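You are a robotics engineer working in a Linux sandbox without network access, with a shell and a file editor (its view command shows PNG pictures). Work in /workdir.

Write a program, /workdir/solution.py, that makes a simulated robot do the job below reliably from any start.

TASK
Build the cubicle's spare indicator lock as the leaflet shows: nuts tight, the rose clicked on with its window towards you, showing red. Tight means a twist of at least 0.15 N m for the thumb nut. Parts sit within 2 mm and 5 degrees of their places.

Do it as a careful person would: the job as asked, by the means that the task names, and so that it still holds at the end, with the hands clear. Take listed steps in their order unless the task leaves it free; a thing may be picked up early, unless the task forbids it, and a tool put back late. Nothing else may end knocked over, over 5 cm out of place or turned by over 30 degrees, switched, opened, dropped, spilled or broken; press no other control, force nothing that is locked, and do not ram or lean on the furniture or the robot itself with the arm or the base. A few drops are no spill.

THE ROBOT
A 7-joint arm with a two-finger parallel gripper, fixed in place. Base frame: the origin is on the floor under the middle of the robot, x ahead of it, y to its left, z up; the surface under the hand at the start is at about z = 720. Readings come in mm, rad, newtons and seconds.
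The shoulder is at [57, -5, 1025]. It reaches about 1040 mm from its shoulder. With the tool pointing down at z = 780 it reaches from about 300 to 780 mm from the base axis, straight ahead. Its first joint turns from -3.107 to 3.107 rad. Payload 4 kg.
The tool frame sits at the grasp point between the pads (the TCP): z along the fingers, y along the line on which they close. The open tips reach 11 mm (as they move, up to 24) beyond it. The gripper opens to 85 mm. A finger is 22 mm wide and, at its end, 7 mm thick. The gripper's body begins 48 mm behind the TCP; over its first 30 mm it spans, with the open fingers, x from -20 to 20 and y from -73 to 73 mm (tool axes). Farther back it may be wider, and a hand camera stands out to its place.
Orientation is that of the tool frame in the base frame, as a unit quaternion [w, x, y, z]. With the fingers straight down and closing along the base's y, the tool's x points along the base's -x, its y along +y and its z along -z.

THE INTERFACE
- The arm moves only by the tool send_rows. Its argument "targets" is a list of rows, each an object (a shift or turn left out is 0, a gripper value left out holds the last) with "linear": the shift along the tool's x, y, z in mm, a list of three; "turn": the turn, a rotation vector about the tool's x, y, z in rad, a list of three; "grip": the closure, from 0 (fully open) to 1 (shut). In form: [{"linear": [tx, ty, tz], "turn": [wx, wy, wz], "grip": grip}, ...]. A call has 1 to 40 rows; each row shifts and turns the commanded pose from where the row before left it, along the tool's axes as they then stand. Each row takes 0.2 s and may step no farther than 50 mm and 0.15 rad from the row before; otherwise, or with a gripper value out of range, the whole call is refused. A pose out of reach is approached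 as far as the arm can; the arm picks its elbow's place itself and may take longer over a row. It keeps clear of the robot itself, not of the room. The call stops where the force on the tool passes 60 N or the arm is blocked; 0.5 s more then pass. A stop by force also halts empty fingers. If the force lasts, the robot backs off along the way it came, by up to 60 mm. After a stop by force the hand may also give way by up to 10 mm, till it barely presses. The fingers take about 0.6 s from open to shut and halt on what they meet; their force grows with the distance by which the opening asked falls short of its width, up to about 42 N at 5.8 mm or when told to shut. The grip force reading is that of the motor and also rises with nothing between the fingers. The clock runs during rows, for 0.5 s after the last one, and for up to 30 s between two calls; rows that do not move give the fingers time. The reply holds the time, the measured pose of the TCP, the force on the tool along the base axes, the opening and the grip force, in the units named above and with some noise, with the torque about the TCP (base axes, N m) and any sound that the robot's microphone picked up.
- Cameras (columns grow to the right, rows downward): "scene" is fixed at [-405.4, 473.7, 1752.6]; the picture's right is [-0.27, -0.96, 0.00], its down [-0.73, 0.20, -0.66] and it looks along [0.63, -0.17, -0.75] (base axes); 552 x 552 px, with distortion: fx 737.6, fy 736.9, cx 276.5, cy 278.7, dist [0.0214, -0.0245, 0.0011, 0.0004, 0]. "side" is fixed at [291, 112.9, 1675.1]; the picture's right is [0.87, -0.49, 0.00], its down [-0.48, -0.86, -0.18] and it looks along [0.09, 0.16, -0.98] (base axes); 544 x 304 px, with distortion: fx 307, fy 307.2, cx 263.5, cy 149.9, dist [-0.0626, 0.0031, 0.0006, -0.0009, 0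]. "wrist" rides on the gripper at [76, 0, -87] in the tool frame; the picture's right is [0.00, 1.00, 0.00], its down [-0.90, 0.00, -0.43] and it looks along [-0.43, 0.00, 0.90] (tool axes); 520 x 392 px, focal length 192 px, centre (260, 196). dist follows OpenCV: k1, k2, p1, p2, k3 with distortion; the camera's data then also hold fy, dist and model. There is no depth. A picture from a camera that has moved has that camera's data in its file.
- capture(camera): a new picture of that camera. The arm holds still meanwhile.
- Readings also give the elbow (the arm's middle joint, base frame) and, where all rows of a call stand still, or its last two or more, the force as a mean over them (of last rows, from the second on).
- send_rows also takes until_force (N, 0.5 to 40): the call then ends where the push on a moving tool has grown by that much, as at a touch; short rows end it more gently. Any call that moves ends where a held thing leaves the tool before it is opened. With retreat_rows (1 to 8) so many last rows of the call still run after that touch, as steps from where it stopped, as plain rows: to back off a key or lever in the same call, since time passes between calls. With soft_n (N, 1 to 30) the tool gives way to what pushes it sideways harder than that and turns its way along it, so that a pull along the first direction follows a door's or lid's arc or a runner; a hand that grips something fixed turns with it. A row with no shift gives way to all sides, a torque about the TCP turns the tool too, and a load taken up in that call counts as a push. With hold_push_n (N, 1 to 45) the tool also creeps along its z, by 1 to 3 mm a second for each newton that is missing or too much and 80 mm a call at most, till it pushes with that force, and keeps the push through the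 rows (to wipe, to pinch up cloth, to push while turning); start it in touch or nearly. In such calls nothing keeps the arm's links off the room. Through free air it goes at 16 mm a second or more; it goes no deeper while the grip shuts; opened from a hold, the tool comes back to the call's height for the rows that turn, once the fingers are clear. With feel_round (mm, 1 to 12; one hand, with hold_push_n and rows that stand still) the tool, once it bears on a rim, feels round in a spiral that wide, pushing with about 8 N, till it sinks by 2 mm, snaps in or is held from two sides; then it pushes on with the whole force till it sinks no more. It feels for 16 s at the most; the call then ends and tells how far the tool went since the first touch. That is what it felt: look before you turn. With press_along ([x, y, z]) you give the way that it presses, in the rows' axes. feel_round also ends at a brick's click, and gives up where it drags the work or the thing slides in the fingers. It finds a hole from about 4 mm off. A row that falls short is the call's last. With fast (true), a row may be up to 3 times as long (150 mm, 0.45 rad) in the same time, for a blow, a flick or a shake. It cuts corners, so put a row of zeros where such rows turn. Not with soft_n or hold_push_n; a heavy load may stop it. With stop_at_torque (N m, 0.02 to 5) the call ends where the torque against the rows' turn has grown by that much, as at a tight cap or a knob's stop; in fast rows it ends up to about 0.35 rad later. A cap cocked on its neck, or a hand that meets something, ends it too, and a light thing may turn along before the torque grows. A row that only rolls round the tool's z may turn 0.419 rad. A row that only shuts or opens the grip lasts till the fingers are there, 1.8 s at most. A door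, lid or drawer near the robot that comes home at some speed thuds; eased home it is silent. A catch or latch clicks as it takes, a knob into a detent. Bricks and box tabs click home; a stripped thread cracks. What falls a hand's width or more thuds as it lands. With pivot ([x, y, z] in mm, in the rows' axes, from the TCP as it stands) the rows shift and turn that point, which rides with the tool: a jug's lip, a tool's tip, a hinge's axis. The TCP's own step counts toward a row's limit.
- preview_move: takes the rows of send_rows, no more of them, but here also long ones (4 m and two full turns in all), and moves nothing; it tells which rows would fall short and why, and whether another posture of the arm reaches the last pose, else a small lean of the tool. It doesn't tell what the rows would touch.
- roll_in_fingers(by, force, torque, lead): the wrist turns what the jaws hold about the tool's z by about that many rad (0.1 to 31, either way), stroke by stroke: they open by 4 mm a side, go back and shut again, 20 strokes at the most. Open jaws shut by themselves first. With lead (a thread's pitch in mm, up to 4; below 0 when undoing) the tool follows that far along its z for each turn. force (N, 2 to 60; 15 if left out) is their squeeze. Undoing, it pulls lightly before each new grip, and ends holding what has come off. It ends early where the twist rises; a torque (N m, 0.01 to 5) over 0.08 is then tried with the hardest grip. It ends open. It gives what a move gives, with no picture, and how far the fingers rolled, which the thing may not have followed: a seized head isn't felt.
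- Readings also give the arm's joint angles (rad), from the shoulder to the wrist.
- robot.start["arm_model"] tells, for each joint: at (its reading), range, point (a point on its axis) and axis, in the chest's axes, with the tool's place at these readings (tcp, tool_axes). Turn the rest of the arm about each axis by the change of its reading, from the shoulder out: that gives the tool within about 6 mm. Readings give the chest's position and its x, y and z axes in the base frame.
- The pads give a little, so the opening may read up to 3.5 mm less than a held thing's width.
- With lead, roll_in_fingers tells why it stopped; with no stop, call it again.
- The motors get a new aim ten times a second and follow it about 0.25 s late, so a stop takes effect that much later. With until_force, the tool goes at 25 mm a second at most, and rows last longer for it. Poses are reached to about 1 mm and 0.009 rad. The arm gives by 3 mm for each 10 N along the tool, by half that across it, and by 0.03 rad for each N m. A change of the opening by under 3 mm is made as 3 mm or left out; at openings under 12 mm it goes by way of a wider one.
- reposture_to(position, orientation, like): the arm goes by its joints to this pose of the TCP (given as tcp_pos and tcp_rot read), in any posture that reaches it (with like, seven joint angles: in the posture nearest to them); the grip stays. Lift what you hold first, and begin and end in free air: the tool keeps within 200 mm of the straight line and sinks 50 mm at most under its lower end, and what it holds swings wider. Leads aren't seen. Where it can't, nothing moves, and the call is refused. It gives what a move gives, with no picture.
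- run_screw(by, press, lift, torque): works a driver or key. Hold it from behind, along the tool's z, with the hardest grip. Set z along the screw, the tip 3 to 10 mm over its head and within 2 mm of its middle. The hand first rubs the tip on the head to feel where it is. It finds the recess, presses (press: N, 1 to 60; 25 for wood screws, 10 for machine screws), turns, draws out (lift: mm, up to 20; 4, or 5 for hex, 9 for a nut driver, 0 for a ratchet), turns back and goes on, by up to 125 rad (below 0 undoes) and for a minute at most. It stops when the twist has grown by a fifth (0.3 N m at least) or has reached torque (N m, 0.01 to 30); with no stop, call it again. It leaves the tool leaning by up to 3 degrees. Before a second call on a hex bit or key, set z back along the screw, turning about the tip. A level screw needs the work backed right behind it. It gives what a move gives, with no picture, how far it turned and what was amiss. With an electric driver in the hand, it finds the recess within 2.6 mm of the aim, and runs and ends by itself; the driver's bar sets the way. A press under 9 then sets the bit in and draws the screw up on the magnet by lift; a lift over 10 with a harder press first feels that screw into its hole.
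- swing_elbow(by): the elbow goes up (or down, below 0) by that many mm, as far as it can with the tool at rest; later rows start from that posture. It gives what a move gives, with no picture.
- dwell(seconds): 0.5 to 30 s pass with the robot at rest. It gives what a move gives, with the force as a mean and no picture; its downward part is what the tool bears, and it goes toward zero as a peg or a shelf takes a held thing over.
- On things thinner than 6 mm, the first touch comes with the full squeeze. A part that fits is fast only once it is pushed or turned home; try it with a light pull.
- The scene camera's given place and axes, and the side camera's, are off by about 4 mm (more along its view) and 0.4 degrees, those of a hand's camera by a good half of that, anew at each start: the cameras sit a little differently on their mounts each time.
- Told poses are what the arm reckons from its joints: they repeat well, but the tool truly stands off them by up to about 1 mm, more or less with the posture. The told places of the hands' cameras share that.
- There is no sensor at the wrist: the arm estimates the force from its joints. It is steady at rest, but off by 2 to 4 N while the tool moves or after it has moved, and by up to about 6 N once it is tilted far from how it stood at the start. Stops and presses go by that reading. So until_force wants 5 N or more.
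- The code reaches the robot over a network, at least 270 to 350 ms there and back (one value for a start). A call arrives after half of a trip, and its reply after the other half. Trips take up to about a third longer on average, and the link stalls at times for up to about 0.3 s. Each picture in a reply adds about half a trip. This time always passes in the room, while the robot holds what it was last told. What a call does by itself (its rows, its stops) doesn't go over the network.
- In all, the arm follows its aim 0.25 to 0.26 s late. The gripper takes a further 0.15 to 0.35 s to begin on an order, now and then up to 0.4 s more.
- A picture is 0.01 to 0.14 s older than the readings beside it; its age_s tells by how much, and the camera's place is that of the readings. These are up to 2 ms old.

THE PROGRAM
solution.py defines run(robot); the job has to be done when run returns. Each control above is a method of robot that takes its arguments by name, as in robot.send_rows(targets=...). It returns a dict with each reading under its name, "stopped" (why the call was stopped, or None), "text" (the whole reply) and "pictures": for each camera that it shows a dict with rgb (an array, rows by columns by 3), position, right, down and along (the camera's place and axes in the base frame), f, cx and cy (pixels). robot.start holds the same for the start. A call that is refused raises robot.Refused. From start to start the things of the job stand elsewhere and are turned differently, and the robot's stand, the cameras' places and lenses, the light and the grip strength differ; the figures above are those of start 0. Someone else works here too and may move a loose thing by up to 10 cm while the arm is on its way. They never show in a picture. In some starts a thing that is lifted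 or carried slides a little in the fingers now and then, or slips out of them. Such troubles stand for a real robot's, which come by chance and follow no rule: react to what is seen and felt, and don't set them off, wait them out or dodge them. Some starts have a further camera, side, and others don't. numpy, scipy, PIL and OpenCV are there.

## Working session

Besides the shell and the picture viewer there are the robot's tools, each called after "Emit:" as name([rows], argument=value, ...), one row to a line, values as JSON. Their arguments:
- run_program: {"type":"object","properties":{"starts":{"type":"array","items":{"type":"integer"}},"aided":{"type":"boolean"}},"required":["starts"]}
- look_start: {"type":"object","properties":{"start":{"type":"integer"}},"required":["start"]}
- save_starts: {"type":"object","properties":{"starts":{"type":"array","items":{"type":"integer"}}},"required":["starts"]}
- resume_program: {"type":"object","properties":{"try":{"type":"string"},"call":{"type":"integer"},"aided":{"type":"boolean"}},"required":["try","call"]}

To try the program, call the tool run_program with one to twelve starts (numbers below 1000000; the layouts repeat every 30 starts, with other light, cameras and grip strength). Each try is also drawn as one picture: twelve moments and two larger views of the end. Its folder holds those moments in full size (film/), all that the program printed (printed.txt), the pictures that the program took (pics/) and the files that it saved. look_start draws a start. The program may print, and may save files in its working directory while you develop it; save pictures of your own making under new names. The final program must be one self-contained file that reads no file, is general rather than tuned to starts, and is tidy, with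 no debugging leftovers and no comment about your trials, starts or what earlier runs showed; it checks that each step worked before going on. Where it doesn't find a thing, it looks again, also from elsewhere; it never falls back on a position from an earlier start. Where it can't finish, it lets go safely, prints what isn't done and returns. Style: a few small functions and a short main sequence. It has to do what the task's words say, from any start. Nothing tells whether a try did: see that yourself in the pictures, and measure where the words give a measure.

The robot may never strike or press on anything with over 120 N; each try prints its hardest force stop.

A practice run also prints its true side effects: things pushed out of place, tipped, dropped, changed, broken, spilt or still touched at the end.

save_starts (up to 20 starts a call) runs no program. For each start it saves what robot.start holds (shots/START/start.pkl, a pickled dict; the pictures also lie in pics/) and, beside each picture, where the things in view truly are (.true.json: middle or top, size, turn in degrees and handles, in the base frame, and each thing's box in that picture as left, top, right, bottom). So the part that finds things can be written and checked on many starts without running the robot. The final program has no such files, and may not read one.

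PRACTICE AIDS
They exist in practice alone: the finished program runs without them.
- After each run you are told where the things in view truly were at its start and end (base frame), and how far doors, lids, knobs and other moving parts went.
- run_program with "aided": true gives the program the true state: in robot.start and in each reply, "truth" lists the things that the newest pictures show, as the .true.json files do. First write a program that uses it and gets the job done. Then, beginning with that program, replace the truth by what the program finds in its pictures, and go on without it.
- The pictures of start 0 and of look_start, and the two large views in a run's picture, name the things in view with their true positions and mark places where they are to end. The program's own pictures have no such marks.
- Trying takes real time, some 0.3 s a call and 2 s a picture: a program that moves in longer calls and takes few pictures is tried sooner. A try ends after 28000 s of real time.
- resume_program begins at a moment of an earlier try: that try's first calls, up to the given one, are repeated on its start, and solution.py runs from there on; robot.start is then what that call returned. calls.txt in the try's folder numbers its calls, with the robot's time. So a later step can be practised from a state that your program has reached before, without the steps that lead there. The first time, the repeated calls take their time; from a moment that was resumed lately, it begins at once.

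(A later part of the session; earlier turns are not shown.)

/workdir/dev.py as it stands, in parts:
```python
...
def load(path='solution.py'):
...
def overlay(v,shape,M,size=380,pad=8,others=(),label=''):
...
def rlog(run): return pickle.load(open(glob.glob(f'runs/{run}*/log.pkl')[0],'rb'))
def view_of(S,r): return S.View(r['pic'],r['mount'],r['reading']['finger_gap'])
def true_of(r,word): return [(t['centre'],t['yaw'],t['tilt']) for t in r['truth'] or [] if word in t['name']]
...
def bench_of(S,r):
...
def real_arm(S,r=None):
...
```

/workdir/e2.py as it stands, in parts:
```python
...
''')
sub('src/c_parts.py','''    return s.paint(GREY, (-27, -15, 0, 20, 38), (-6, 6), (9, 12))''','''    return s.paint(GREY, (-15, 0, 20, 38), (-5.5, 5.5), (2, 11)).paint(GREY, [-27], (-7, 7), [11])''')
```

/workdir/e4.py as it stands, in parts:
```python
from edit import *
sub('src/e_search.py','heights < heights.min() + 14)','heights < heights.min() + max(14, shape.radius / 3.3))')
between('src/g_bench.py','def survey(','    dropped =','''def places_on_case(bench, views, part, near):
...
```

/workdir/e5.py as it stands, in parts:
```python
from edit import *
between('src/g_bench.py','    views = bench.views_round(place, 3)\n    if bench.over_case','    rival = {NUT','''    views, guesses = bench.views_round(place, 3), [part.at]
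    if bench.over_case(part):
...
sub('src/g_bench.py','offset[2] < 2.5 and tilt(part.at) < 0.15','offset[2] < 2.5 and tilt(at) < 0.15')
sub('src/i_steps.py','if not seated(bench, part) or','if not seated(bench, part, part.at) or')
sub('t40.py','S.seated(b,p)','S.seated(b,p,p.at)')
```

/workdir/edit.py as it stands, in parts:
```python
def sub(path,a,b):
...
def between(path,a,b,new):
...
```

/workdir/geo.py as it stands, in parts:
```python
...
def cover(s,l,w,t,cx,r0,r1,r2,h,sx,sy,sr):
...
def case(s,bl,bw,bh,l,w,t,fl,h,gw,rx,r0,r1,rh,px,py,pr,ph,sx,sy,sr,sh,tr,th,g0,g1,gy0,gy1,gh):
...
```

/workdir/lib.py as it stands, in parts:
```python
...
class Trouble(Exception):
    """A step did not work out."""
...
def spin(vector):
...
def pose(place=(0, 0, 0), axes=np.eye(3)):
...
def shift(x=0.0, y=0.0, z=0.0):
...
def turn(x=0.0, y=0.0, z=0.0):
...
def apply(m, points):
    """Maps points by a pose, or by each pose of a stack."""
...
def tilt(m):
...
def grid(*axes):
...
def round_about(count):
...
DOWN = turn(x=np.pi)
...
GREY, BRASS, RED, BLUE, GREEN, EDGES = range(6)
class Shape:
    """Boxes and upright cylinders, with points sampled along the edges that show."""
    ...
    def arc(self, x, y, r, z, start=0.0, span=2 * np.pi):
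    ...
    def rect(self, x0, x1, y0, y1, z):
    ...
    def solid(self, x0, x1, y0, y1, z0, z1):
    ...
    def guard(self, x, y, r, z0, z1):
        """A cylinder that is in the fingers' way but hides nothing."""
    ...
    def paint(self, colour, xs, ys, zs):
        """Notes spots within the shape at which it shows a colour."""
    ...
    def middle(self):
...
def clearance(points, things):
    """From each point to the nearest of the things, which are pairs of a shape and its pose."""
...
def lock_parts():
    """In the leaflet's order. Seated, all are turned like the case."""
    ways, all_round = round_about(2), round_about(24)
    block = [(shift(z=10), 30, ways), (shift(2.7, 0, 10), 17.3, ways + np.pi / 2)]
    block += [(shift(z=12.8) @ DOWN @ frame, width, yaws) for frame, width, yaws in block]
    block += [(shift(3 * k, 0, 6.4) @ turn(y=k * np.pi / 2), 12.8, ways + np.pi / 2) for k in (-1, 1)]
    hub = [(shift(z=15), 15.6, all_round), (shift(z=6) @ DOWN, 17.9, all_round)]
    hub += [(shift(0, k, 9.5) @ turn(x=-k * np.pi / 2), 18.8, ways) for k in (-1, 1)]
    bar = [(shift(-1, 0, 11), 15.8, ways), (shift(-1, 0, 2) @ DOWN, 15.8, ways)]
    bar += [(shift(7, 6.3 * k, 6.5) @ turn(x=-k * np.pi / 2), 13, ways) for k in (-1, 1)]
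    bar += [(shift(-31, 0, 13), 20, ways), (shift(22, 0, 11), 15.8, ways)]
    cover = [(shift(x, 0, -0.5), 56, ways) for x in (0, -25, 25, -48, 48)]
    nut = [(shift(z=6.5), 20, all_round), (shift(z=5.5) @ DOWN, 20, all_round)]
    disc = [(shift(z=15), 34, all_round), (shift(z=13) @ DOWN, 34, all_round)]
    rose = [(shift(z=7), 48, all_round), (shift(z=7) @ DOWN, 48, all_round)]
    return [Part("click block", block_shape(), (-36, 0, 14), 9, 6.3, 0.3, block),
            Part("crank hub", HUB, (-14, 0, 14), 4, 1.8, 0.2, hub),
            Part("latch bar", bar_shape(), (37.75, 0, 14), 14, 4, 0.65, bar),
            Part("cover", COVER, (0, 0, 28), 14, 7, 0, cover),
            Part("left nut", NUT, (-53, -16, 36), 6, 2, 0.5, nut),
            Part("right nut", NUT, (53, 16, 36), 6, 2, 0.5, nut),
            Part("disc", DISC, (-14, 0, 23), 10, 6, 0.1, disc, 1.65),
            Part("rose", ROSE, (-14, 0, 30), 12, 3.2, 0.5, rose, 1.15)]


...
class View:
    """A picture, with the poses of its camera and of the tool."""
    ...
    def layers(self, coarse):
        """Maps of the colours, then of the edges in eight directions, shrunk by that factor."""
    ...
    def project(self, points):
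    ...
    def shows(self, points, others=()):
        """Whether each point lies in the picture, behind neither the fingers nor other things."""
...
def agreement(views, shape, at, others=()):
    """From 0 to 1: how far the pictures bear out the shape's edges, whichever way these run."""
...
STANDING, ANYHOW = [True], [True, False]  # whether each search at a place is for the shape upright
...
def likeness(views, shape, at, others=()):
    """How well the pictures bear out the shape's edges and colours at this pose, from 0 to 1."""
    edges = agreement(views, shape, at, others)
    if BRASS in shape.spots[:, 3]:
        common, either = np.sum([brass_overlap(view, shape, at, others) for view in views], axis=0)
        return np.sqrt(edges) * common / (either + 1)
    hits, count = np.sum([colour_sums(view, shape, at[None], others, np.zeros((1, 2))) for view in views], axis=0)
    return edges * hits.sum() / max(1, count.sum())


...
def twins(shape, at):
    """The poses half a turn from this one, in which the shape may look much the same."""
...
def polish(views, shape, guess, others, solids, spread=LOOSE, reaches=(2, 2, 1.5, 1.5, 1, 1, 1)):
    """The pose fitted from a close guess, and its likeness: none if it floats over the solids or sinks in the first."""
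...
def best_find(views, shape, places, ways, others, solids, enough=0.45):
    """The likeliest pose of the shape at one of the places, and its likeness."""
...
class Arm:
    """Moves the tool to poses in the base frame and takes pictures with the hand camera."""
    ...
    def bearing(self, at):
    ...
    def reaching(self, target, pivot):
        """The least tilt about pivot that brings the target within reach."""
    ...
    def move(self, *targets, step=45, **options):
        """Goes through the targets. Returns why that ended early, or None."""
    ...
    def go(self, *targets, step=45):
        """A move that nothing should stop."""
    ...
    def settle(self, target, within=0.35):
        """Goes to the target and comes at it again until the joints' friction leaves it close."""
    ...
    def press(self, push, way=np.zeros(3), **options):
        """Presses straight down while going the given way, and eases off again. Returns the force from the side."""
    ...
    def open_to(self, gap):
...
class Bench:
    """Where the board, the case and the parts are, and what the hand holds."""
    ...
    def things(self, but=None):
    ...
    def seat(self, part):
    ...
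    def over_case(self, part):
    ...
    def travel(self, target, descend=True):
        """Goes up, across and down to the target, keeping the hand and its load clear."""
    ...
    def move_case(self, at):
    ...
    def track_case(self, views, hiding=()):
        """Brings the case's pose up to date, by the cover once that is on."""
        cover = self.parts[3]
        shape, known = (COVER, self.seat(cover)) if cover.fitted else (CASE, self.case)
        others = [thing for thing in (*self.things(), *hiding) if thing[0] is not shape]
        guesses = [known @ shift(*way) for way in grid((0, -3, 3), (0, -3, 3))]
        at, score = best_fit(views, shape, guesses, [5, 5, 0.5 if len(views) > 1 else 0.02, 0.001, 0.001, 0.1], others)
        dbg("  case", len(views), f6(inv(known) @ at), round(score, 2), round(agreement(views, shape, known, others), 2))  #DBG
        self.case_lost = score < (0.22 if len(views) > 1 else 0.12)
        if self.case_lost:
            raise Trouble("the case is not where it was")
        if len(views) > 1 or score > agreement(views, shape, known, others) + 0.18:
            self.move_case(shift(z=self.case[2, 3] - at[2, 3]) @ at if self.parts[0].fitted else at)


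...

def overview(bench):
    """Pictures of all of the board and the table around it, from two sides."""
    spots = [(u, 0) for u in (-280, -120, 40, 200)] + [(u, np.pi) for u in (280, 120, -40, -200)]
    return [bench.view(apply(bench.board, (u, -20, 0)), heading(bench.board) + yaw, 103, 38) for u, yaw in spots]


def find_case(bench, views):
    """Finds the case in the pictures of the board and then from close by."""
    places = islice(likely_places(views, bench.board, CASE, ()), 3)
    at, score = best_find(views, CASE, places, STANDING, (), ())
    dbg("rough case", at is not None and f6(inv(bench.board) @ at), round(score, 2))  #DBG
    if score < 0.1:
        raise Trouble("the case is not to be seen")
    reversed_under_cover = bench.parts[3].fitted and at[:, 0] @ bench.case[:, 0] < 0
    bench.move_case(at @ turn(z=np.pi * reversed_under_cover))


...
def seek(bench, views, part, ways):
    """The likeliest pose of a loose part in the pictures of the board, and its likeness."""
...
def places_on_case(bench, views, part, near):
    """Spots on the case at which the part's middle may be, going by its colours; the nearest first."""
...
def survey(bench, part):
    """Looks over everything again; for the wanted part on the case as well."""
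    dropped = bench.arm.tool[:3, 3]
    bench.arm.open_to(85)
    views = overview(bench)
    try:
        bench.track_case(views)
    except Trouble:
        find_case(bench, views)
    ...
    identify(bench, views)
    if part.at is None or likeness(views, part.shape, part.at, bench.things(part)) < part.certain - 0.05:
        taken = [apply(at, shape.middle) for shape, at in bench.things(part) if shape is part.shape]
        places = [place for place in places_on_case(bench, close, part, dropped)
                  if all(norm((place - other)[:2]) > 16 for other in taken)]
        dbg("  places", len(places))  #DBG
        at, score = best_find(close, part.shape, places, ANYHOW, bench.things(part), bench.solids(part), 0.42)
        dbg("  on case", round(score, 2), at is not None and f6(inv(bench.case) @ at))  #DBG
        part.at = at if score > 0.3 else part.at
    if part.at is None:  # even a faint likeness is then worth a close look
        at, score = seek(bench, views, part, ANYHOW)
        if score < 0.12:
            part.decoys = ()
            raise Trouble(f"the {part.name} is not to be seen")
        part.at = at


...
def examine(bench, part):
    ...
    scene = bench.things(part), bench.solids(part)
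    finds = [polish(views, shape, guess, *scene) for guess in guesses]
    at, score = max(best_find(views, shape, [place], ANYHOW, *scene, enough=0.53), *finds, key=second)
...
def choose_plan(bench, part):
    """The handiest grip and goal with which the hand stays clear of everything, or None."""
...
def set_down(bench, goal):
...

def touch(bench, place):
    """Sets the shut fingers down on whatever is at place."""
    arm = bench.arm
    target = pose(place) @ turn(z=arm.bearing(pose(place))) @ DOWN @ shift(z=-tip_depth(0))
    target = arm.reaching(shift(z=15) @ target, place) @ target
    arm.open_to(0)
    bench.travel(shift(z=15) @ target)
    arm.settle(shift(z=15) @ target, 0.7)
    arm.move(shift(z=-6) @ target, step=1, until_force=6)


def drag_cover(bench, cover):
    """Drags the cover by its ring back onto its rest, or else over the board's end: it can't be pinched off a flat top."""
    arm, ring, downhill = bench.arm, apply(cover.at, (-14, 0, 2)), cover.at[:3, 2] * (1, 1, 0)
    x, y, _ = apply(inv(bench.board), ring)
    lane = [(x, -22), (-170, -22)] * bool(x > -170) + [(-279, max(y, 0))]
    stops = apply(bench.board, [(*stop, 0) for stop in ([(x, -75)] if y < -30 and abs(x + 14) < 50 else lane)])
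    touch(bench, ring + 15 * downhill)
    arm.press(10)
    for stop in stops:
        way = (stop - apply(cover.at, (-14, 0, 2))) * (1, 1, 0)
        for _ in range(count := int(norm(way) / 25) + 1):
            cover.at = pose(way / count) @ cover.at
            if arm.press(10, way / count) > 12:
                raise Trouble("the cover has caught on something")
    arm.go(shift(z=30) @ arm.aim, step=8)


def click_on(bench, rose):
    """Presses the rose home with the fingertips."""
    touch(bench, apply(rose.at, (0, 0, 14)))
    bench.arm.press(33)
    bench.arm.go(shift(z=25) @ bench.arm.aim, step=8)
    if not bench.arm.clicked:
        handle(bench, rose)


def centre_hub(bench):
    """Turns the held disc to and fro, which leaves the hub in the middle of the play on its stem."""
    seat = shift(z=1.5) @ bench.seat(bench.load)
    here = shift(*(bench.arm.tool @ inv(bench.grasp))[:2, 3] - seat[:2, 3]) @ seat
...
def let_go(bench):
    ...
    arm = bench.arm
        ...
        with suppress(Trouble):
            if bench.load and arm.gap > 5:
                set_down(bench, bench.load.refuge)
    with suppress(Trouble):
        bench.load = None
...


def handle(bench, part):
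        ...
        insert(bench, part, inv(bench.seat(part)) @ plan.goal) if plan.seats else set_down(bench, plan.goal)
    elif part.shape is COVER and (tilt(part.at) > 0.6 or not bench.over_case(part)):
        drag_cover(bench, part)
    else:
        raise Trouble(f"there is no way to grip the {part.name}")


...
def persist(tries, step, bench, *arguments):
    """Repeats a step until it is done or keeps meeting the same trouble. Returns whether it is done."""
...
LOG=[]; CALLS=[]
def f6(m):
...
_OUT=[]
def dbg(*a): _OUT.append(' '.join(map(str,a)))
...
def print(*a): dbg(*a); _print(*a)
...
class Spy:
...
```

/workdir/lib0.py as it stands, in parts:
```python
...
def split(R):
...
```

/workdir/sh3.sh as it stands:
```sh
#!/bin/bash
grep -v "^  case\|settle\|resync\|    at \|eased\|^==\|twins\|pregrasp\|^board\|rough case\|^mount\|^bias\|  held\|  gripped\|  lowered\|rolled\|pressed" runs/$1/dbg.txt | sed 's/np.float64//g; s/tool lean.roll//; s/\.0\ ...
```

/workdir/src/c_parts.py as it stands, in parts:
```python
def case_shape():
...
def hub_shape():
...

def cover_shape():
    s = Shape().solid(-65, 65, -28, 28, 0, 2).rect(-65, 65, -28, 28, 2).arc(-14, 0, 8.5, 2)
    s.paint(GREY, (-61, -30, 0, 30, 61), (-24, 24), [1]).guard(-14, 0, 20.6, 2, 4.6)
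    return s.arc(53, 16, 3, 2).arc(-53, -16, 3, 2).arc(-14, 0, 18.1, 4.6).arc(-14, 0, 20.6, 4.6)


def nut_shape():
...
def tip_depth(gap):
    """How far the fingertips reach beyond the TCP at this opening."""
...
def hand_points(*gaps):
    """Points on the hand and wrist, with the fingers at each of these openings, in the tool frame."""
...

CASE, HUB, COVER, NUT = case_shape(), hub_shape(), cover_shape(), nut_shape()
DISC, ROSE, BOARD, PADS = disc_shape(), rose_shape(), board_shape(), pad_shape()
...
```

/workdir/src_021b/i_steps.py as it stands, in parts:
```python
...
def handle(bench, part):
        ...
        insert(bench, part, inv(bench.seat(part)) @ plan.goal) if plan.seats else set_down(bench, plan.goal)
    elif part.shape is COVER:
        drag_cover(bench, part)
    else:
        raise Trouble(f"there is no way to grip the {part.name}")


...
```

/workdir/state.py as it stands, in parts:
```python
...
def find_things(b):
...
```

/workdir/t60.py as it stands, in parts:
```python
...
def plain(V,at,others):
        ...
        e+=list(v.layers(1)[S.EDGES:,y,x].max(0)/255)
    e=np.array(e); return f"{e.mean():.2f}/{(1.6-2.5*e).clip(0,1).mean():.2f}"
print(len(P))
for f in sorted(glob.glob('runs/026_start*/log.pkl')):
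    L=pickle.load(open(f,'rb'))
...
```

```bash
cd /workdir && cat > t61.py <<'EOF'
from dev import *
S=load('lib.py')
RING=S.Shape().solid(-65,65,-28,28,0,2).arc(-14,0,8.5,2).arc(-14,0,18.1,4.6).arc(-14,0,20.6,4.6)
R2=S.Shape().solid(-65,65,-28,28,0,2).arc(-14,0,18.1,4.6).arc(-14,0,20.6,4.6)
P=S.grid(np.arange(-58,59,6),np.arange(-21,22,6),[2]); P=P[(np.linalg.norm(P[:,:2]-(-14,0),axis=1)>26)&(np.linalg.norm(abs(P[:,:2])-(53,16),axis=1)>9)]
def plain(V,at,others):
    e=[]
    for v in V:
        d=v.camera[:3,3]-at[:3,3]
        if d@at[:3,2]<0.45*np.linalg.norm(d): continue
        p=S.apply(at,P); p=p[v.shows(p,others)]; x,y=v.project(p).round().astype(int).T
        e+=list(v.layers(1)[S.EDGES:,y,x].max(0)/255)
    e=np.array(e); return f"{(1.6-2.5*e).clip(0,1).mean():.2f}"
def rep(name,V,guess,o):
    at,s=S.polish(V,S.COVER,guess,o,())
    return f"{name} {s:.2f} ring {S.agreement(V,RING,at,o):.2f} {S.agreement(V,R2,at,o):.2f} pl {plain(V,at,o)}"
for f in sorted(glob.glob('runs/026_start*/log.pkl'))[:7]:
    L=pickle.load(open(f,'rb'))
    ex=[r for r in L if 'examine' in r['tag']]; G=[ex[i:i+3] for i in range(0,len(ex),3)]
    bar=[g for g in G if not g[0]['parts']['latch bar'][1]][-1]; cov=[g for g in G if g[0]['parts']['latch bar'][1] and not g[0]['parts']['cover'][1]]
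    out=[]
    for name,g in [('rim',bar),('rest',cov[0]),('seat',cov[-1])][:2 if '199' in f else 3]+[('over',[r for r in L if 'overview' in r['tag']][:8])]:
        b=bench_of(S,g[0] if name!='over' else cov[0][0]); c=b.parts[3]; V=[S.View(r['pic'],cov[0][0]['mount'],85) for r in g]; o=b.things(c)
        out.append(rep(name,V,b.seat(c)@S.shift(z=-2.3) if name=='rim' else c.at,o))
    print(f.split('/')[1],' | '.join(out))
b=bench_of(S,[r for r in L if r['n']<163][-1]); b.parts[3].at=None
for name,ns in ('over',range(168,183)),('close',(184,186,188)),('ex',(191,193,195)),('ex',(223,225,227)),('ex2',(255,257,259)):
    V=[view_of(S,r) for r in L if r['n'] in ns]
    print(rep(name,V,b.case@S.pose((-0.5,-34.8,20.9),S.spin(np.radians((46.3,0.5,1)))),b.things()),rep('false',V,b.seat(b.parts[3])@S.shift(z=-2.3),b.things()))
EOF
export OMP_NUM_THREADS=1 OPENBLAS_NUM_THREADS=1; python t61.py
```

```text
026_start180 rim 0.39 ring 0.11 0.07 pl 0.49 | rest 0.61 ring 0.40 0.35 pl 0.84 | seat 0.60 ring 0.39 0.33 pl 0.85 | over 0.62 ring 0.46 0.38 pl 0.92
026_start183 rim 0.32 ring 0.11 0.09 pl 0.40 | rest 0.68 ring 0.48 0.42 pl 0.84 | seat 0.63 ring 0.50 0.45 pl 0.79 | over 0.68 ring 0.48 0.43 pl 0.89
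026_start186 rim 0.39 ring 0.10 0.07 pl 0.44 | rest 0.60 ring 0.39 0.33 pl 0.83 | seat 0.54 ring 0.34 0.29 pl 0.86 | over 0.53 ring 0.38 0.31 pl 0.93
026_start191 rim 0.43 ring 0.09 0.06 pl 0.45 | rest 0.58 ring 0.37 0.30 pl 0.88 | seat 0.53 ring 0.30 0.26 pl 0.95 | over 0.57 ring 0.39 0.32 pl 0.89
026_start194 rim 0.32 ring 0.09 0.07 pl 0.59 | rest 0.61 ring 0.39 0.34 pl 0.89 | seat 0.48 ring 0.34 0.30 pl 0.91 | over 0.56 ring 0.41 0.33 pl 0.93
026_start197 rim 0.35 ring 0.08 0.06 pl 0.51 | rest 0.54 ring 0.29 0.21 pl 0.92 | seat 0.56 ring 0.33 0.27 pl 0.92 | over 0.56 ring 0.34 0.28 pl 0.90
026_start199 rim 0.37 ring 0.07 0.05 pl 0.46 | rest 0.60 ring 0.34 0.27 pl 0.87 | over 0.55 ring 0.42 0.33 pl 0.91
over 0.46 ring 0.30 0.25 pl 1.00 false 0.18 ring 0.09 0.09 pl 0.73
close 0.33 ring 0.29 0.27 pl nan false 0.26 ring 0.09 0.08 pl 0.47
ex 0.31 ring 0.32 0.29 pl 0.97 false 0.26 ring 0.09 0.08 pl 0.65
ex 0.34 ring 0.30 0.26 pl 0.99 false 0.26 ring 0.11 0.10 pl 0.57
ex2 0.31 ring 0.31 0.28 pl 0.97 false 0.29 ring 0.10 0.09 pl 0.59/workdir/t61.py:13: RuntimeWarning: Mean of empty slice.
  e=np.array(e); return f"{(1.6-2.5*e).clip(0,1).mean():.2f}"
numpy/_core/_methods.py:144: RuntimeWarning: invalid value encountered in scalar divide
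  ret = ret.dtype.type(ret / rcount)
```

```bash
cd /workdir && ./sh3.sh 024_start123 170 | sed -n '/plan click/,$p' | head -20; cat > t62.py <<'EOF'
from dev import *
S=load('lib.py')
L=rlog('024_start123')
rs=[r for r in L if 'examine' in r['tag']][-3:]
b=bench_of(S,L[-1]); b.arm=real_arm(S); p=b.parts[0]
print(f6(S.inv(b.case)@p.at),true_of(rs[0],'block'))
cv2.imwrite('v/a.png',grid([overlay(view_of(S,r),p.shape,p.at,size=500,pad=50) for r in rs],3))
S._OUT.clear(); print(S.choose_plan(b,p) and S._OUT)
EOF
export OMP_NUM_THREADS=1 OPENBLAS_NUM_THREADS=1; python t62.py; grep -c "held thing left" runs/0{17,24,25,26}_start*/dbg.txt | grep -v ":0"; grep -h -B12 "held thing left the tool \[" runs/0{17,24,25,26}_start*/dbg.txt | grep "plan\|!call" | cut -c1-70
```

```text
  plan click block cost 2.83 seats False room 2.8 w 30.0 grasp [ 0.   0.  30.4] lean 0  [[22 -131] [0 -123]]
  examine click block 0.64 [-162.9 -33.6 -0.2 0.3 0.6 -24.8]
  plan click block cost 0.49 seats True room 1.0 w 30.0 grasp [ 0.   0.  28.4] lean 0  [[0 -122] [0 -85]]
   !call 72 send_rows 196.5 [536.6 396.6 792.1] 0.0 stopped in row 12: the held thing left the tool []
Trouble: the move ended early: stopped in row 12: the held thing left the tool; the commanded pose is now the measured one.
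  find click block 1 0.12 [-108.4 -146.5 -12.9 -0.1 -0.1 -90.2]
  find click block 2 0.19 [-114.4 -128.6 7.7 59.2 11.4 -21]
  places 66
  on case 0.5 [50.8 -4 14 -0.2 -0.1 176.1]
  sits click block [0.2 0.2 -3.2 0.5 0.1 -0.1] 0.1 0.1
  examine click block 0.47 [50.2 46.3 13.8 -0.5 -0.1 176.4]
Trouble: there is no way to grip the click block.
  sits click block [0.1 0 -3.7 -0.4 0.3 -0.4] 0.12 0.12
  examine click block 0.59 [50.3 46.4 26.7 5.3 178.7 1.2]
Trouble: there is no way to grip the click block.
  sits click block [-0 -0.1 -3.4 -0.8 0.1 -0.2] 0.12 0.12
  examine click block 0.56 [50.3 46.5 26.5 5.5 179 0.2]
Trouble: there is no way to grip the click block.
  sits click block [-0.1 -0.1 -3.5 -0.6 0.3 -0.5] 0.13 0.13
  examine click block 0.61 [50.3 46.2 26.6 5.3 178.4 0.8]
[50.81, -3.94, 26.96, 5.44, 178.44, 0.76] [([594.0, 335.0, 749.0], 131.0, 180)]
None
runs/017_start41/dbg.txt:4
runs/017_start56/dbg.txt:2
runs/024_start123/dbg.txt:2
runs/024_start142/dbg.txt:2
runs/024_start148/dbg.txt:2
runs/025_start141/dbg.txt:2
runs/025_start152/dbg.txt:2
runs/025_start154/dbg.txt:2
runs/026_start191/dbg.txt:6
runs/026_start199/dbg.txt:2
runs/026_start206/dbg.txt:2
  plan crank hub cost 5.42 seats False room 0.6 w 15.6 grasp [21.1 -0.
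   !call 126 send_rows 341.0 [210.2, 484.4, 788.2] 0.0 stopped in row 
  plan crank hub cost 0.00 seats True room 5.0 w 15.6 grasp [ 0.   0. 
   !call 192 send_rows 540.8 [317.5, 460.1, 820.1] 0.0 stopped in row 
  plan left nut cost 0.04 seats True room 3.6 w 20 grasp [ 0.   0.  27
   !call 338 send_rows 907.7 [567.5, 243.0, 795.8] 0.0 stopped in row 
  plan click block cost 0.49 seats True room 1.0 w 30.0 grasp [ 0.   0
   !call 72 send_rows 196.5 [536.6, 396.6, 792.1] 0.0 stopped in row 1
  plan left nut cost 0.04 seats True room 3.2 w 20 grasp [ 0.   0.  27
   !call 201 send_rows 485.8 [615.9, 354.0, 796.6] 0.0 stopped in row 
  plan cover cost 0.04 seats True room 3.5 w 56 grasp [ 0.   0.  16.1]
   !call 142 send_rows 342.8 [633.1, 300.5, 798.3] 45.6 stopped in row
  plan latch bar cost 0.15 seats True room 2.8 w 15.8 grasp [-3.   0. 
   !call 111 send_rows 321.6 [507.0, 472.6, 819.0] 0.0 stopped in row 
  plan latch bar cost 0.15 seats True room 2.8 w 15.8 grasp [-3.   0. 
   !call 142 send_rows 340.6 [388.2, 403.2, 781.3] 0.0 stopped in row 
  plan crank hub cost 0.00 seats True room 4.6 w 15.6 grasp [ 0.   0. 
   !call 82 send_rows 229.4 [317.8, 439.5, 819.2] 0.0 stopped in row 1
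  plan crank hub cost 5.64 seats False room [1.3 2.2] 1.4 w 15.6 grasp
   !call 103 send_rows 310.7 [293.0, 489.6, 781.5] 0.0 stopped in row 
  plan left nut cost 0.04 seats True room [3.9 7.9] 2.2 w 20 grasp [ 0
   !call 238 send_rows 657.3 [513.5, 260.9, 794.5] 0.0 stopped in row 
  plan left nut cost 0.10 seats True room [2.9 7.9] 2.2 w 20 grasp [ 0
   !call 279 send_rows 749.6 [509.3, 271.2, 791.9] 0.0 stopped in row 
  plan cover cost 0.04 seats True room [4.7 3.5] 2.2 w 56 grasp [ 0.  
   !call 163 send_rows 458.4 [561.2, 300.0, 799.1] 0.0 stopped in row 
  plan crank hub cost 5.67 seats False room [3.2 3.6] 0.5 w 15.6 grasp
   !call 102 send_rows 295.6 [412.4, 378.8, 787.0] 0.0 stopped in row 
```

View /workdir/v/a.png

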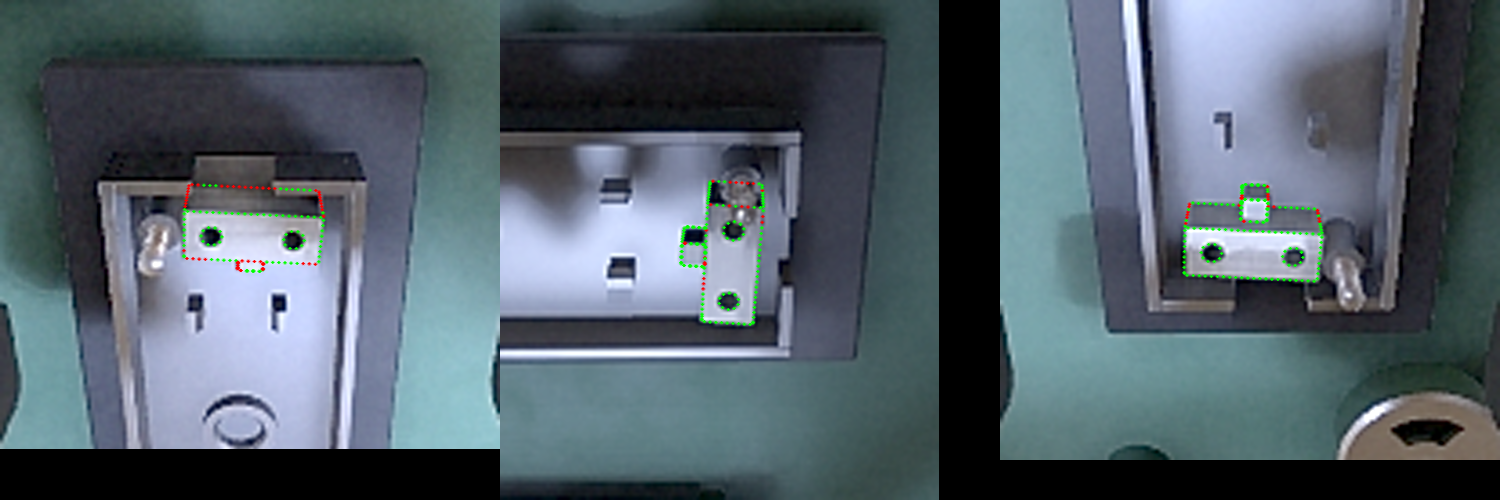

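```bash
cd /workdir && python - <<'EOF'
from edit import *
sub('src/c_parts.py','''def cover_shape():
    s = Shape().solid(-65, 65, -28, 28, 0, 2).rect(-65, 65, -28, 28, 2).arc(-14, 0, 8.5, 2)
    s.paint(GREY, (-61, -30, 0, 30, 61), (-24, 24), [1]).guard(-14, 0, 20.6, 2, 4.6)
    return s.arc(53, 16, 3, 2).arc(-53, -16, 3, 2).arc(-14, 0, 18.1, 4.6).arc(-14, 0, 20.6, 4.6)
''','''def ring_shape():
    """The cover, with only the edges of its middle hole and of the ring round that."""
    s = Shape().solid(-65, 65, -28, 28, 0, 2).guard(-14, 0, 20.6, 2, 4.6)
    return s.arc(-14, 0, 8.5, 2).arc(-14, 0, 18.1, 4.6).arc(-14, 0, 20.6, 4.6)


def cover_shape():
    s = ring_shape().rect(-65, 65, -28, 28, 2).arc(53, 16, 3, 2).arc(-53, -16, 3, 2)
    return s.paint(GREY, (-61, -30, 0, 30, 61), (-24, 24), [1])
''')
sub('src/c_parts.py','CASE, HUB, COVER, NUT = case_shape(), hub_shape(), cover_shape(), nut_shape()','CASE, HUB, COVER, RING, NUT = case_shape(), hub_shape(), cover_shape(), ring_shape(), nut_shape()')
sub('src/e_search.py','''    if BRASS in shape.spots[:, 3]:
''','''    if shape is COVER:  # the case's rim has the same outline, so the ring has to show too
        return min(edges, 1.7 * agreement(views, RING, at, others))
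    if BRASS in shape.spots[:, 3]:
''')
sub('src/g_bench.py','self.case_lost = score < (0.22 if len(views) > 1 else 0.12)','self.case_lost = score < (0.15 if len(views) > 1 else 0.12)')
sub('src/g_bench.py','''    reversed_under_cover = bench.parts[3].fitted and at[:, 0] @ bench.case[:, 0] < 0
    bench.move_case(at @ turn(z=np.pi * reversed_under_cover))''','''    mistook_ends = bench.parts[0].fitted and at[:, 0] @ bench.case[:, 0] < 0
    bench.move_case(at @ turn(z=np.pi * mistook_ends))''')
between('src/i_steps.py','def touch(bench','def click_on','''def touch(bench, place):
    """Sets the shut fingers down on whatever is at place, turned so that they have the most room."""
    arm = bench.arm
    targets = [pose(place) @ turn(z=arm.bearing(pose(place)) + yaw) @ DOWN @ shift(z=-tip_depth(0)) for yaw in (0, 0.8, -0.8, 1.6)]
    target = max(targets, key=lambda at: min(3, clearance(apply(shift(z=4) @ at, hand_points(0)), bench.solids()).min()))
    target = arm.reaching(shift(z=15) @ target, place) @ target
    arm.open_to(0)
    bench.travel(shift(z=15) @ target)
    arm.settle(shift(z=15) @ target, 0.7)
    arm.move(shift(z=-6) @ target, step=1, until_force=6)


def drag(bench, part, spot, stops):
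    """Presses the fingertips on the part at spot, and takes it along from stop to stop."""
    touch(bench, spot)
    bench.arm.press(10)
    for way in np.diff([spot, *stops], axis=0) * (1, 1, 0):
        for _ in range(count := int(norm(way) / 25) + 1):
            part.at = pose(way / count) @ part.at
            if bench.arm.press(10, way / count) > 12:
                raise Trouble(f"the {part.name} has caught on something")
    bench.arm.go(shift(z=30) @ bench.arm.aim, step=8)


def drag_cover(bench, cover):
    """The cover can't be pinched off a flat top: it goes back onto its rest, or else over the board's end."""
    ring, downhill = apply(cover.at, (-14, 0, 2)), cover.at[:3, 2] * (1, 1, 0)
    if tilt(cover.at) > 0.4:  # leaning, it slides down only when taken by its upper edge
        edge = max(apply(cover.at, grid([0], (-28, 28), [2])), key=lambda point: point[2]) + 5 * downhill
        return drag(bench, cover, edge, [edge + 18 * downhill / norm(downhill)])
    x, y, _ = apply(inv(bench.board), ring)
    lane = [(x, -22), (-170, -22)] * bool(x > -170) + [(-279, max(y, 0))]
    stops = [(x, -75)] if y < -30 and abs(x + 14) < 50 else lane
    drag(bench, cover, ring, apply(bench.board, [(*stop, 0) for stop in stops]))


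def nudge(bench, part):
    """Drags a part that can't be gripped a little way, towards more room."""
    points, solids = apply(part.at, part.shape.points), bench.solids(part)
    top = np.r_[apply(part.at, part.shape.centroid)[:2], points[:, 2].max()]
    ways = spin(np.outer(round_about(16), (0, 0, 1))) @ (8, 0, 0)
    way = max(ways, key=lambda way: np.log(clearance(points + way + (0, 0, 4), solids).clip(0) + 1).mean())
    drag(bench, part, top, [top + way])


''')
sub('src/i_steps.py','''    elif part.shape is COVER and (tilt(part.at) > 0.6 or not bench.over_case(part)):
        drag_cover(bench, part)
    else:
        raise Trouble(f"there is no way to grip the {part.name}")
''','''    elif part.shape is COVER:
        drag_cover(bench, part)
    else:
        nudge(bench, part)
''')
EOF
./mk.sh lib.py tail.py; python mkresume.py 024_start123 110; sed -n 70,76p runs/024_start123/calls.txt
cat > x1.py <<'EOF'
def run(robot):
    try:
        b=Bench(Arm(Spy(robot))); find_things(b); arm=b.arm; p=b.parts[0]
        print(persist(5,fit_part,b,p))
    finally:
        open('dbg.txt','w').write('\n'.join(_OUT)+'\n'); pickle.dump(LOG,open('log.pkl','wb')); pickle.dump(CALLS,open('calls.pkl','wb'))
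EOF
./mk.sh solution.py tail.py state.py x1.py
```

```text
111 ['look', 'view', 'views_round', 'examine', 'fit_part'] {'click block': False, 'crank hub': False, 'latch bar': False, 'cover': False, 'left nut': False, 'right nut': False, 'disc': False, 'rose': False}
70 191.7 s send_rows
71 193.2 s send_rows
72 196.5 s send_rows
73 198.2 s send_rows
74 199.9 s send_rows
75 201.9 s send_rows
76 204.6 s send_rows
```

Emit:
resume_program(try="024_start123", call=74, aided=true)

```text
start 123: the program ran to its end; ended at 530 s after 102 calls; force stops 0; side effects: none; picture: runs/030_start123/film.png
truly, at the start (base frame, mm): click block middle [278.0, 378.0, 732.0], turned -68.0 degrees; crank hub middle [230.0, 416.0, 727.0], turned 102.0 degrees; sliding latch bar middle [447.0, 468.0, 736.0], turned 118.0 degrees; cover plate middle [474.0, 283.0, 739.0], turned -45.0 degrees; red and blue indicator disc middle [684.0, 161.0, 738.0], turned -55.0 degrees; thumb nut middle [325.0, 326.0, 730.0], turned 131.0 degrees; thumb nut middle [488.0, 187.0, 735.0], turned -13.0 degrees; window rose middle [683.0, 313.0, 736.0], turned -134.0 degrees; green work board middle [527.0, 336.0, 730.0], turned -45.0 degrees
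truly, at the end (base frame, mm): click block middle [539.0, 395.0, 749.0], turned -45.0 degrees; crank hub middle [230.0, 416.0, 727.0], turned 102.0 degrees; sliding latch bar middle [447.0, 468.0, 736.0], turned 118.0 degrees; cover plate middle [474.0, 283.0, 739.0], turned -45.0 degrees; red and blue indicator disc middle [684.0, 161.0, 738.0], turned -55.0 degrees; thumb nut middle [325.0, 326.0, 730.0], turned 131.0 degrees; thumb nut middle [488.0, 187.0, 735.0], turned -13.0 degrees; window rose middle [683.0, 313.0, 736.0], turned -134.0 degrees; lock case middle [562.0, 371.0, 750.0], turned -45.0 degrees; green work board middle [527.0, 336.0, 730.0], turned -45.0 degrees; lock leaflet middle [688.0, 512.0, 853.0], turned -46.0 degrees
Trouble: the fingers met something beside the click block.
False
```

```bash
cd /workdir && grep -v "settle\|  case" runs/030_start123/dbg.txt | sed 's/np.float64//g' | cut -c1-190
```

```text
== ['click block'] t 199.9 call 0
  sits click block [0.1, 0.3, -3.5, 1.0, 0.0, -0.1] 0.12 0.12
  examine click block 0.61 [50.2, 46.2, 26.6, 5.4, 178.9, 1.1]
  twins 0.61 [(0.18), (0.41), (0.5), (0.5), (0.19), (0.41), (0.61)]
    pressed 10 {} [-0.3, -1.9, 9.4] None []
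    eased [1.7, -0.7, 3.6] [0.1, -0.0, 0.0, -0.0, -0.0, -0.0]
    pressed 10 {} [2.1, -4.6, 8.7] None []
    eased [2.0, -0.9, 2.2] [-1.1, -2.6, 0.1, -0.1, -0.0, -0.5]
    resync [-2.0, -4.2, 2.0, -0.1, -0.0, -0.5]
== ['click block'] t 264.3 call 16
  sits click block [0.3, 0.4, -3.2, 0.7, -0.7, 1.2] 0.08 0.07
  examine click block 0.57 [42.2, 46.2, 26.8, 5.3, 179.9, -0.0]
  twins 0.57 [(0.17), (0.4), (0.44), (0.44), (0.18), (0.39), (0.57)]
  plan click block cost 7.42 seats False room [3.  7.1] 2.2 w 17.3 grasp [  2.7 -11.  -16.9] lean 130 tool lean/roll [[50.0, 9.0], [23.0, -79.0]]
  pregrasp [-0.1, 0.1, 0.0, -0.0, 0.0, 0.1] 0.43
Trouble: the fingers met something beside the click block.
== ['click block'] t 328.5 call 32
  sits click block [-1.2, -0.4, 5.4, 0.7, -0.6, 1.9] 0.07 0.07
  examine click block 0.61 [42.2, 46.2, 26.7, -5.1, -178.8, 0.2]
  twins 0.61 [(0.19), (0.44), (0.48), (0.48), (0.19), (0.43), (0.61)]
  plan click block cost 7.80 seats False room [3.1 7.1] 2.2 w 17.3 grasp [  2.7 -11.  -16.9] lean 130 tool lean/roll [[50.0, -171.0], [23.0, 101.0]]
  pregrasp [-0.2, -0.0, -0.0, 0.0, 0.0, -0.3] 0.23
  gripped 17.7 35.7 [0.2, -0.1, -0.2, 0.2, 0.2, 0.1]
  lowered [0.5, -3.6, -1.3, -0.0, 0.1, 0.5] [1.3, -0.4, 1.9] True
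== ['click block'] t 408.2 call 56
  examine click block 0.38 [130.5, -79.9, 15.3, -75.4, -58.5, 59.0]
  twins 0.42 [(0.18), (0.33), (0.35), (0.35), (0.16), (0.34), (0.42)]
  plan click block cost 4.99 seats False room [3.7 5. ] 2.2 w 17.3 grasp [  2.7 -12.5  24.4] lean 41 tool lean/roll [[49.0, -82.0], [24.0, -78.0]]
  pregrasp [-0.1, 0.3, -0.0, -0.0, 0.0, -0.5] 0.31
  gripped 17.7 36.0 [-0.8, 0.3, -0.2, -0.1, -0.1, 0.4]
  lowered [0.4, -1.4, 4.0, -0.1, -0.3, -0.2] [3.2, 0.4, 3.0] True
== ['click block'] t 475.7 call 77
  examine click block 0.67 [142.4, -77.8, 0.1, -0.1, -0.1, 76.9]
  twins 0.67 [(0.18), (0.42), (0.53), (0.53), (0.14), (0.49), (0.67)]
  plan click block cost 0.49 seats True room [5.2 1. ] 2.3 w 30.0 grasp [ 0.   0.  28.4] lean 0 tool lean/roll [[0.0, 13.0], [0.0, -85.0]]
  pregrasp [-0.1, -0.1, 0.0, 0.0, 0.0, 0.2] 0.48
  gripped 29.9 35.9 [-0.4, -0.3, 0.5, 0.1, -0.1, -0.0]
  held 29.9 [-0.4, 0.1, 0.0, 0.0, 0.0, 0.7] 0.43 [-1.1, -0.0, 0.5, -0.1, 1.3, 1.1] 0.44 true [-0.2, -1.0, -0.5] T0
  lowered [0.3, -0.0, 4.4, -0.1, 0.1, -0.1] [1.3, -1.3, 1.1] True
    at [0.3, -0.0, 4.4, -0.1, 0.1, -0.1]
    at [0.3, -0.0, 4.4, -0.1, 0.1, -0.1]
False
```

```bash
cd /workdir && python - <<'EOF'
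from edit import *
sub('src/g_bench.py','''    finds = [polish(views, shape, guess, *scene) for guess in guesses]''','''    finds = [polish(views, shape, guess, *scene) for guess in (*guesses, twins(shape, part.at)[0])]''')
sub('src/g_bench.py','''    if part.at is None or likeness(views, part.shape, part.at, bench.things(part)) < part.certain - 0.05:
        taken = [apply(at, shape.middle) for shape, at in bench.things(part) if shape is part.shape]
        places = [place for place in places_on_case(bench, close, part, dropped)
                  if all(norm((place - other)[:2]) > 16 for other in taken)]
        dbg("  places", len(places))  #DBG
        at, score = best_find(close, part.shape, places, ANYHOW, bench.things(part), bench.solids(part), 0.42)
        dbg("  on case", round(score, 2), at is not None and f6(inv(bench.case) @ at))  #DBG
        part.at = at if score > 0.3 else part.at
    if part.at is None:  # even a faint likeness is then worth a close look
        at, score = seek(bench, views, part, ANYHOW)
        if score < 0.12:
            part.decoys = ()
            raise Trouble(f"the {part.name} is not to be seen")
        part.at = at
''','''    if part.at is not None and likeness(views, part.shape, part.at, bench.things(part)) > part.certain - 0.05:
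        return
    taken = [apply(at, shape.middle) for shape, at in bench.things(part) if shape is part.shape]
    places = [place for place in places_on_case(bench, close, part, dropped)
              if all(norm((place - other)[:2]) > 16 for other in (*taken, *part.decoys))]
    dbg("  places", len(places))  #DBG
    at, score = best_find(close, part.shape, places, ANYHOW, bench.things(part), bench.solids(part), 0.42)
    dbg("  on case", round(score, 2), at is not None and f6(inv(bench.case) @ at))  #DBG
    if score > 0.3:
        part.at = at
    elif part.at is None:  # even a faint likeness is then worth a close look
        at, score = max((at, score), seek(bench, views, part, ANYHOW), key=second)
        if score < 0.12:
            part.decoys = ()
            raise Trouble(f"the {part.name} is not to be seen")
        part.at = at
''')
EOF
./mk.sh lib.py tail.py; python mkresume.py 026_start199 164; sed -i 's/b.parts\[0\]/b.parts[3]/; s/persist(5/persist(10/' x1.py; ./mk.sh solution.py tail.py state.py x1.py
```

```text
168 ['look', 'view', 'overview', 'survey', 'fit_part'] {'click block': True, 'crank hub': True, 'latch bar': True, 'cover': False, 'left nut': False, 'right nut': False, 'disc': False, 'rose': False}
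```

Emit:
resume_program(try="026_start199", call=165, aided=true)

```text
start 199: the program ran to its end; ended at 1169 s after 232 calls; force stops 0; side effects: none; picture: runs/031_start199/film.png
truly, at the start (base frame, mm): click block middle [597.0, 164.0, 735.0], turned 39.0 degrees; crank hub middle [351.0, 465.0, 738.0], turned 119.0 degrees; sliding latch bar middle [454.0, 404.0, 736.0], turned -21.0 degrees; cover plate middle [474.0, 212.0, 739.0], turned -45.0 degrees; red and blue indicator disc middle [527.0, 86.0, 738.0], turned -158.0 degrees; thumb nut middle [480.0, 112.0, 731.0], turned -171.0 degrees; thumb nut middle [613.0, -21.0, 731.0], turned 165.0 degrees; window rose middle [610.0, 60.0, 736.0], turned -26.0 degrees; green work board middle [527.0, 265.0, 730.0], turned -45.0 degrees
truly, at the end (base frame, mm): click block middle [538.0, 325.0, 749.0], turned -45.0 degrees; crank hub middle [556.0, 307.0, 752.0], turned -45.0 degrees; sliding latch bar middle [588.0, 275.0, 750.0], turned -45.0 degrees; cover plate middle [562.0, 301.0, 759.0], turned -45.0 degrees; red and blue indicator disc middle [526.0, 86.0, 738.0], turned -158.0 degrees; thumb nut middle [479.0, 112.0, 731.0], turned -170.0 degrees; thumb nut middle [612.0, -21.0, 731.0], turned 167.0 degrees; window rose middle [610.0, 61.0, 736.0], turned -26.0 degrees; lock case middle [562.0, 301.0, 750.0], turned -45.0 degrees; green work board middle [526.0, 266.0, 730.0], turned -45.0 degrees; lock leaflet middle [693.0, 431.0, 853.0], turned -45.0 degrees
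Trouble: the move ended early: stopped in row 3: the held thing left the tool; the commanded pose is now the measured one.
Trouble: the move ended early: stopped in row 10: the held thing left the tool; the commanded pose is now the measured one.
True
```

```bash
cd /workdir && grep -v "settle\|eased" runs/031_start199/dbg.txt | sed 's/np.float64//g' | cut -c1-190
```

```text
== ['cover'] t 461.6 call 0
  case 8 [-0.1, -0.1, -0.2, -0.0, -0.0, 0.3] 0.19 0.19
  case 3 [0.2, 0.2, 0.2, 0.0, -0.0, -0.1] 0.35 0.33
board [527.4, 262.6, 728.2, -0.0, -0.0, -45.0] [1.4, -0.0, -0.0, -0.0, -0.0, 0.0] 0.33 case [-1.3, 50.3, 0.0, 0.0, 0.0, 0.0]
bias [-0.   1.9  0.8]
  find cover 1 0.19 [-2.3, 22.0, 5.7, -0.0, -0.0, 1.0]
  find cover 2 0.48 [-1.9, 14.9, 21.9, 47.0, 0.3, 1.0]
  case 3 [0.2, 0.1, -0.3, 0.0, -0.0, -0.2] 0.43 0.42
  sits cover [0.0, 0.1, -2.7, 0.9, 0.2, 0.1] 0.24 0.16
  examine cover 0.4 [-1.8, 15.4, 22.7, 48.0, 0.7, 0.7]
  twins 0.4 [(0.09), (0.23), (0.0)]
    pressed 10 {} [-1.8, 1.0, 9.1] None []
    pressed 10 {} [3.6, 4.3, 8.3] None []
    resync [-5.3, 1.9, 2.5, -0.1, -1.2, -0.0]
== ['cover'] t 613.1 call 40
  examine cover 0.51 [-1.1, -4.8, 7.8, 16.0, 0.0, -0.0]
  twins 0.56 [(0.05), (0.29), (0.4)]
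    pressed 10 {} [-2.2, -0.3, 10.8] None []
    pressed 10 {} [1.0, 3.4, 7.7] None []
    pressed 10 {} [2.4, -2.9, 8.5] None []
    pressed 10 {} [2.6, -4.7, 9.4] None []
    pressed 10 {} [4.7, -5.0, 12.3] None []
    pressed 10 {} [1.7, -2.7, 9.8] None []
    pressed 10 {} [2.5, -3.9, 10.5] None []
    pressed 10 {} [1.6, -1.7, 9.0] None []
    pressed 10 {} [1.9, -2.4, 11.2] None []
    pressed 10 {} [1.2, -4.8, 9.7] None []
    pressed 10 {} [1.3, -3.7, 8.1] None []
    pressed 10 {} [2.5, -5.0, 10.6] None []
    pressed 10 {} [3.2, -7.5, 9.1] None []
    pressed 10 {} [3.6, -8.3, 10.7] None []
    resync [-6.2, -2.3, 0.5, 0.2, -0.5, 0.0]
== ['cover'] t 722.5 call 81
  examine cover 0.7 [-167.6, -15.6, 0.4, -0.5, 0.2, 0.2]
  twins 0.61 [(0.03), (0.34), (0.62)]
    pressed 10 {} [-2.2, -1.7, 10.3] None []
    pressed 10 {} [3.6, -4.0, 7.9] None []
    pressed 10 {} [2.0, -5.1, 9.3] None []
    pressed 10 {} [3.0, -3.6, 8.3] None []
    pressed 10 {} [3.1, -5.1, 9.7] None []
    resync [-0.9, -3.6, -0.0, 0.1, -0.2, -0.4]
== ['cover'] t 800.1 call 105
  examine cover 0.56 [-258.0, -0.8, 0.1, -0.3, -0.2, 5.4]
  twins 0.56 [(0.05), (0.31), (0.56)]
  plan cover cost 1.60 seats True room [4.3 3.5] 2.2 w 56 grasp [-50.    0.   16.1] lean 0 tool lean/roll [[0.0, 78.0], [0.0, 99.0]]
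  pregrasp [0.0, 0.2, -0.0, 0.0, -0.1, -0.2] 0.44
  gripped 56.0 39.5 [0.3, -0.3, 0.3, -0.1, -0.1, 0.5]
   !call 120 send_rows 846.6 [306.3, 478.0, 765.1] 39.2 stopped in row 3: the held thing left the tool []
Trouble: the move ended early: stopped in row 3: the held thing left the tool; the commanded pose is now the measured one.
  lowered [-0.7, 0.7, 14.4, 0.2, -0.1, -0.1] [-0.7, 0.1, 4.0] True
== ['cover'] t 863.9 call 131
  examine cover 0.57 [-257.2, -0.1, 0.3, -0.4, -0.4, 4.4]
  twins 0.57 [(0.06), (0.31), (0.57)]
  plan cover cost 1.60 seats True room [4.2 3.5] 2.2 w 56 grasp [-50.    0.   16.1] lean 0 tool lean/roll [[0.0, 77.0], [0.0, 99.0]]
    resync [-1.1, -0.8, 2.7, 0.0, 0.1, -0.3]
  pregrasp [0.1, 0.2, -0.0, -0.0, -0.1, -0.1] 0.49
  gripped 56.0 39.8 [0.1, 0.3, -0.4, 0.1, -0.3, -0.2]
   !call 146 send_rows 912.3 [436.2, 394.4, 797.7] 0.0 stopped in row 10: the held thing left the tool []
Trouble: the move ended early: stopped in row 10: the held thing left the tool; the commanded pose is now the measured one.
== ['cover'] t 915.5 call 148
  case 8 [-0.8, -0.1, 0.1, -0.0, -0.1, 0.2] 0.38 0.26
  case 3 [0.0, 0.1, -0.1, 0.0, -0.0, -0.2] 0.48 0.45
board [526.2, 264.1, 728.2, -0.0, 0.0, -45.0] [-1.9, 0.2, 0.0, -0.0, 0.0, -0.0] 0.4 case [0.1, 50.2, -0.0, 0.0, -0.0, -0.1]
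  find cover 1 0.41 [-155.3, 22.0, 0.1, 0.2, -0.1, 1.9]
  examine cover 0.58 [-155.3, 22.0, 0.4, -0.3, -0.2, 2.2]
  twins 0.58 [(0.07), (0.31), (0.58)]
    pressed 10 {} [-3.2, -0.8, 9.9] None []
    pressed 10 {} [3.9, 5.6, 9.3] None []
    pressed 10 {} [2.1, 3.9, 9.2] None []
    pressed 10 {} [0.1, -1.3, 11.6] None []
    pressed 10 {} [1.2, -2.7, 10.9] None []
    pressed 10 {} [1.9, -4.0, 10.8] None []
    pressed 10 {} [2.0, -7.2, 10.3] None []
    pressed 10 {} [1.3, -4.9, 9.6] None []
    pressed 10 {} [0.6, -3.5, 9.8] None []
    resync [-3.0, -1.4, -0.0, 0.2, -0.1, 0.0]
== ['cover'] t 1089.6 call 203
  examine cover 0.55 [-259.0, 18.0, 0.1, -0.2, -0.4, 7.3]
  twins 0.55 [(0.07), (0.29), (0.55)]
  plan cover cost 1.60 seats True room [4.  3.5] 2.2 w 56 grasp [-50.    0.   16.1] lean 0 tool lean/roll [[0.0, 80.0], [0.0, 99.0]]
  pregrasp [-0.0, 0.1, -0.0, 0.0, -0.0, -0.0] 0.47
  gripped 56.0 39.5 [-0.6, 0.6, 0.2, 0.2, 0.3, -0.1]
  held 56.0 [0.5, -0.1, 0.0, -0.0, -0.1, 0.2] 0.37 [0.6, -0.1, 0.5, 0.0, -2.0, -0.3] 0.41 true [-0.6, -0.7, -0.1] T0
  case 1 [0.9, 0.3, -0.0, 0.0, -0.0, 0.3] 0.33 0.25
  lowered [0.2, 0.1, 3.4, -0.2, -0.1, 0.0] [0.3, 1.5, 1.1] True
    at [0.2, 0.1, 3.4, -0.2, -0.1, 0.0]
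    at [0.2, 0.1, 3.4, -0.2, -0.1, 0.0]
== ['cover'] t 1156.5 call 225
  case 3 [-0.2, -0.3, -0.5, 0.0, 0.0, -0.0] 0.46 0.42
  sits cover [0.3, 0.2, 0.1, -0.4, -0.2, -0.2] 0.51 0.51
  twins 0.51 [(0.1), (0.28), (0.51)]
  case 3 [0.3, 0.2, 0.1, -0.0, -0.0, -0.3] 0.51 0.44
True
```

```bash
cd /workdir && python - <<'EOF'
from edit import *
sub('src/i_steps.py','''            if bench.load and arm.gap > 5:
                set_down(bench, bench.load.refuge)
''','''            if bench.load:
                arm.open_to(0)
                if arm.gap > 5:
                    set_down(bench, bench.load.refuge)
''')
between('src/i_steps.py','def nudge','def click_on','''def nudge(bench, part):
    """Drags a part that can't be gripped a little way: towards more room, or else towards the board's middle."""
    points, solids = apply(part.at, part.shape.points), bench.solids(part)
    top = np.r_[apply(part.at, part.shape.centroid)[:2], points[:, 2].max()]

    def merit(way):
        room = clearance(points + way + (0, 0, 4), solids).clip(0)
        return np.log(1 + room).mean() - norm(top + way - bench.board[:3, 3]) / 1000
    drag(bench, part, top, [top + max(spin(np.outer(round_about(16), (0, 0, 1))) @ (8, 0, 0), key=merit)])


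''')
EOF
./mk.sh lib.py tail.py; cp lib.py solution.py; rm -rf src_032; cp -r src src_032; python -c "import lib"
```

```text
(no output)
```

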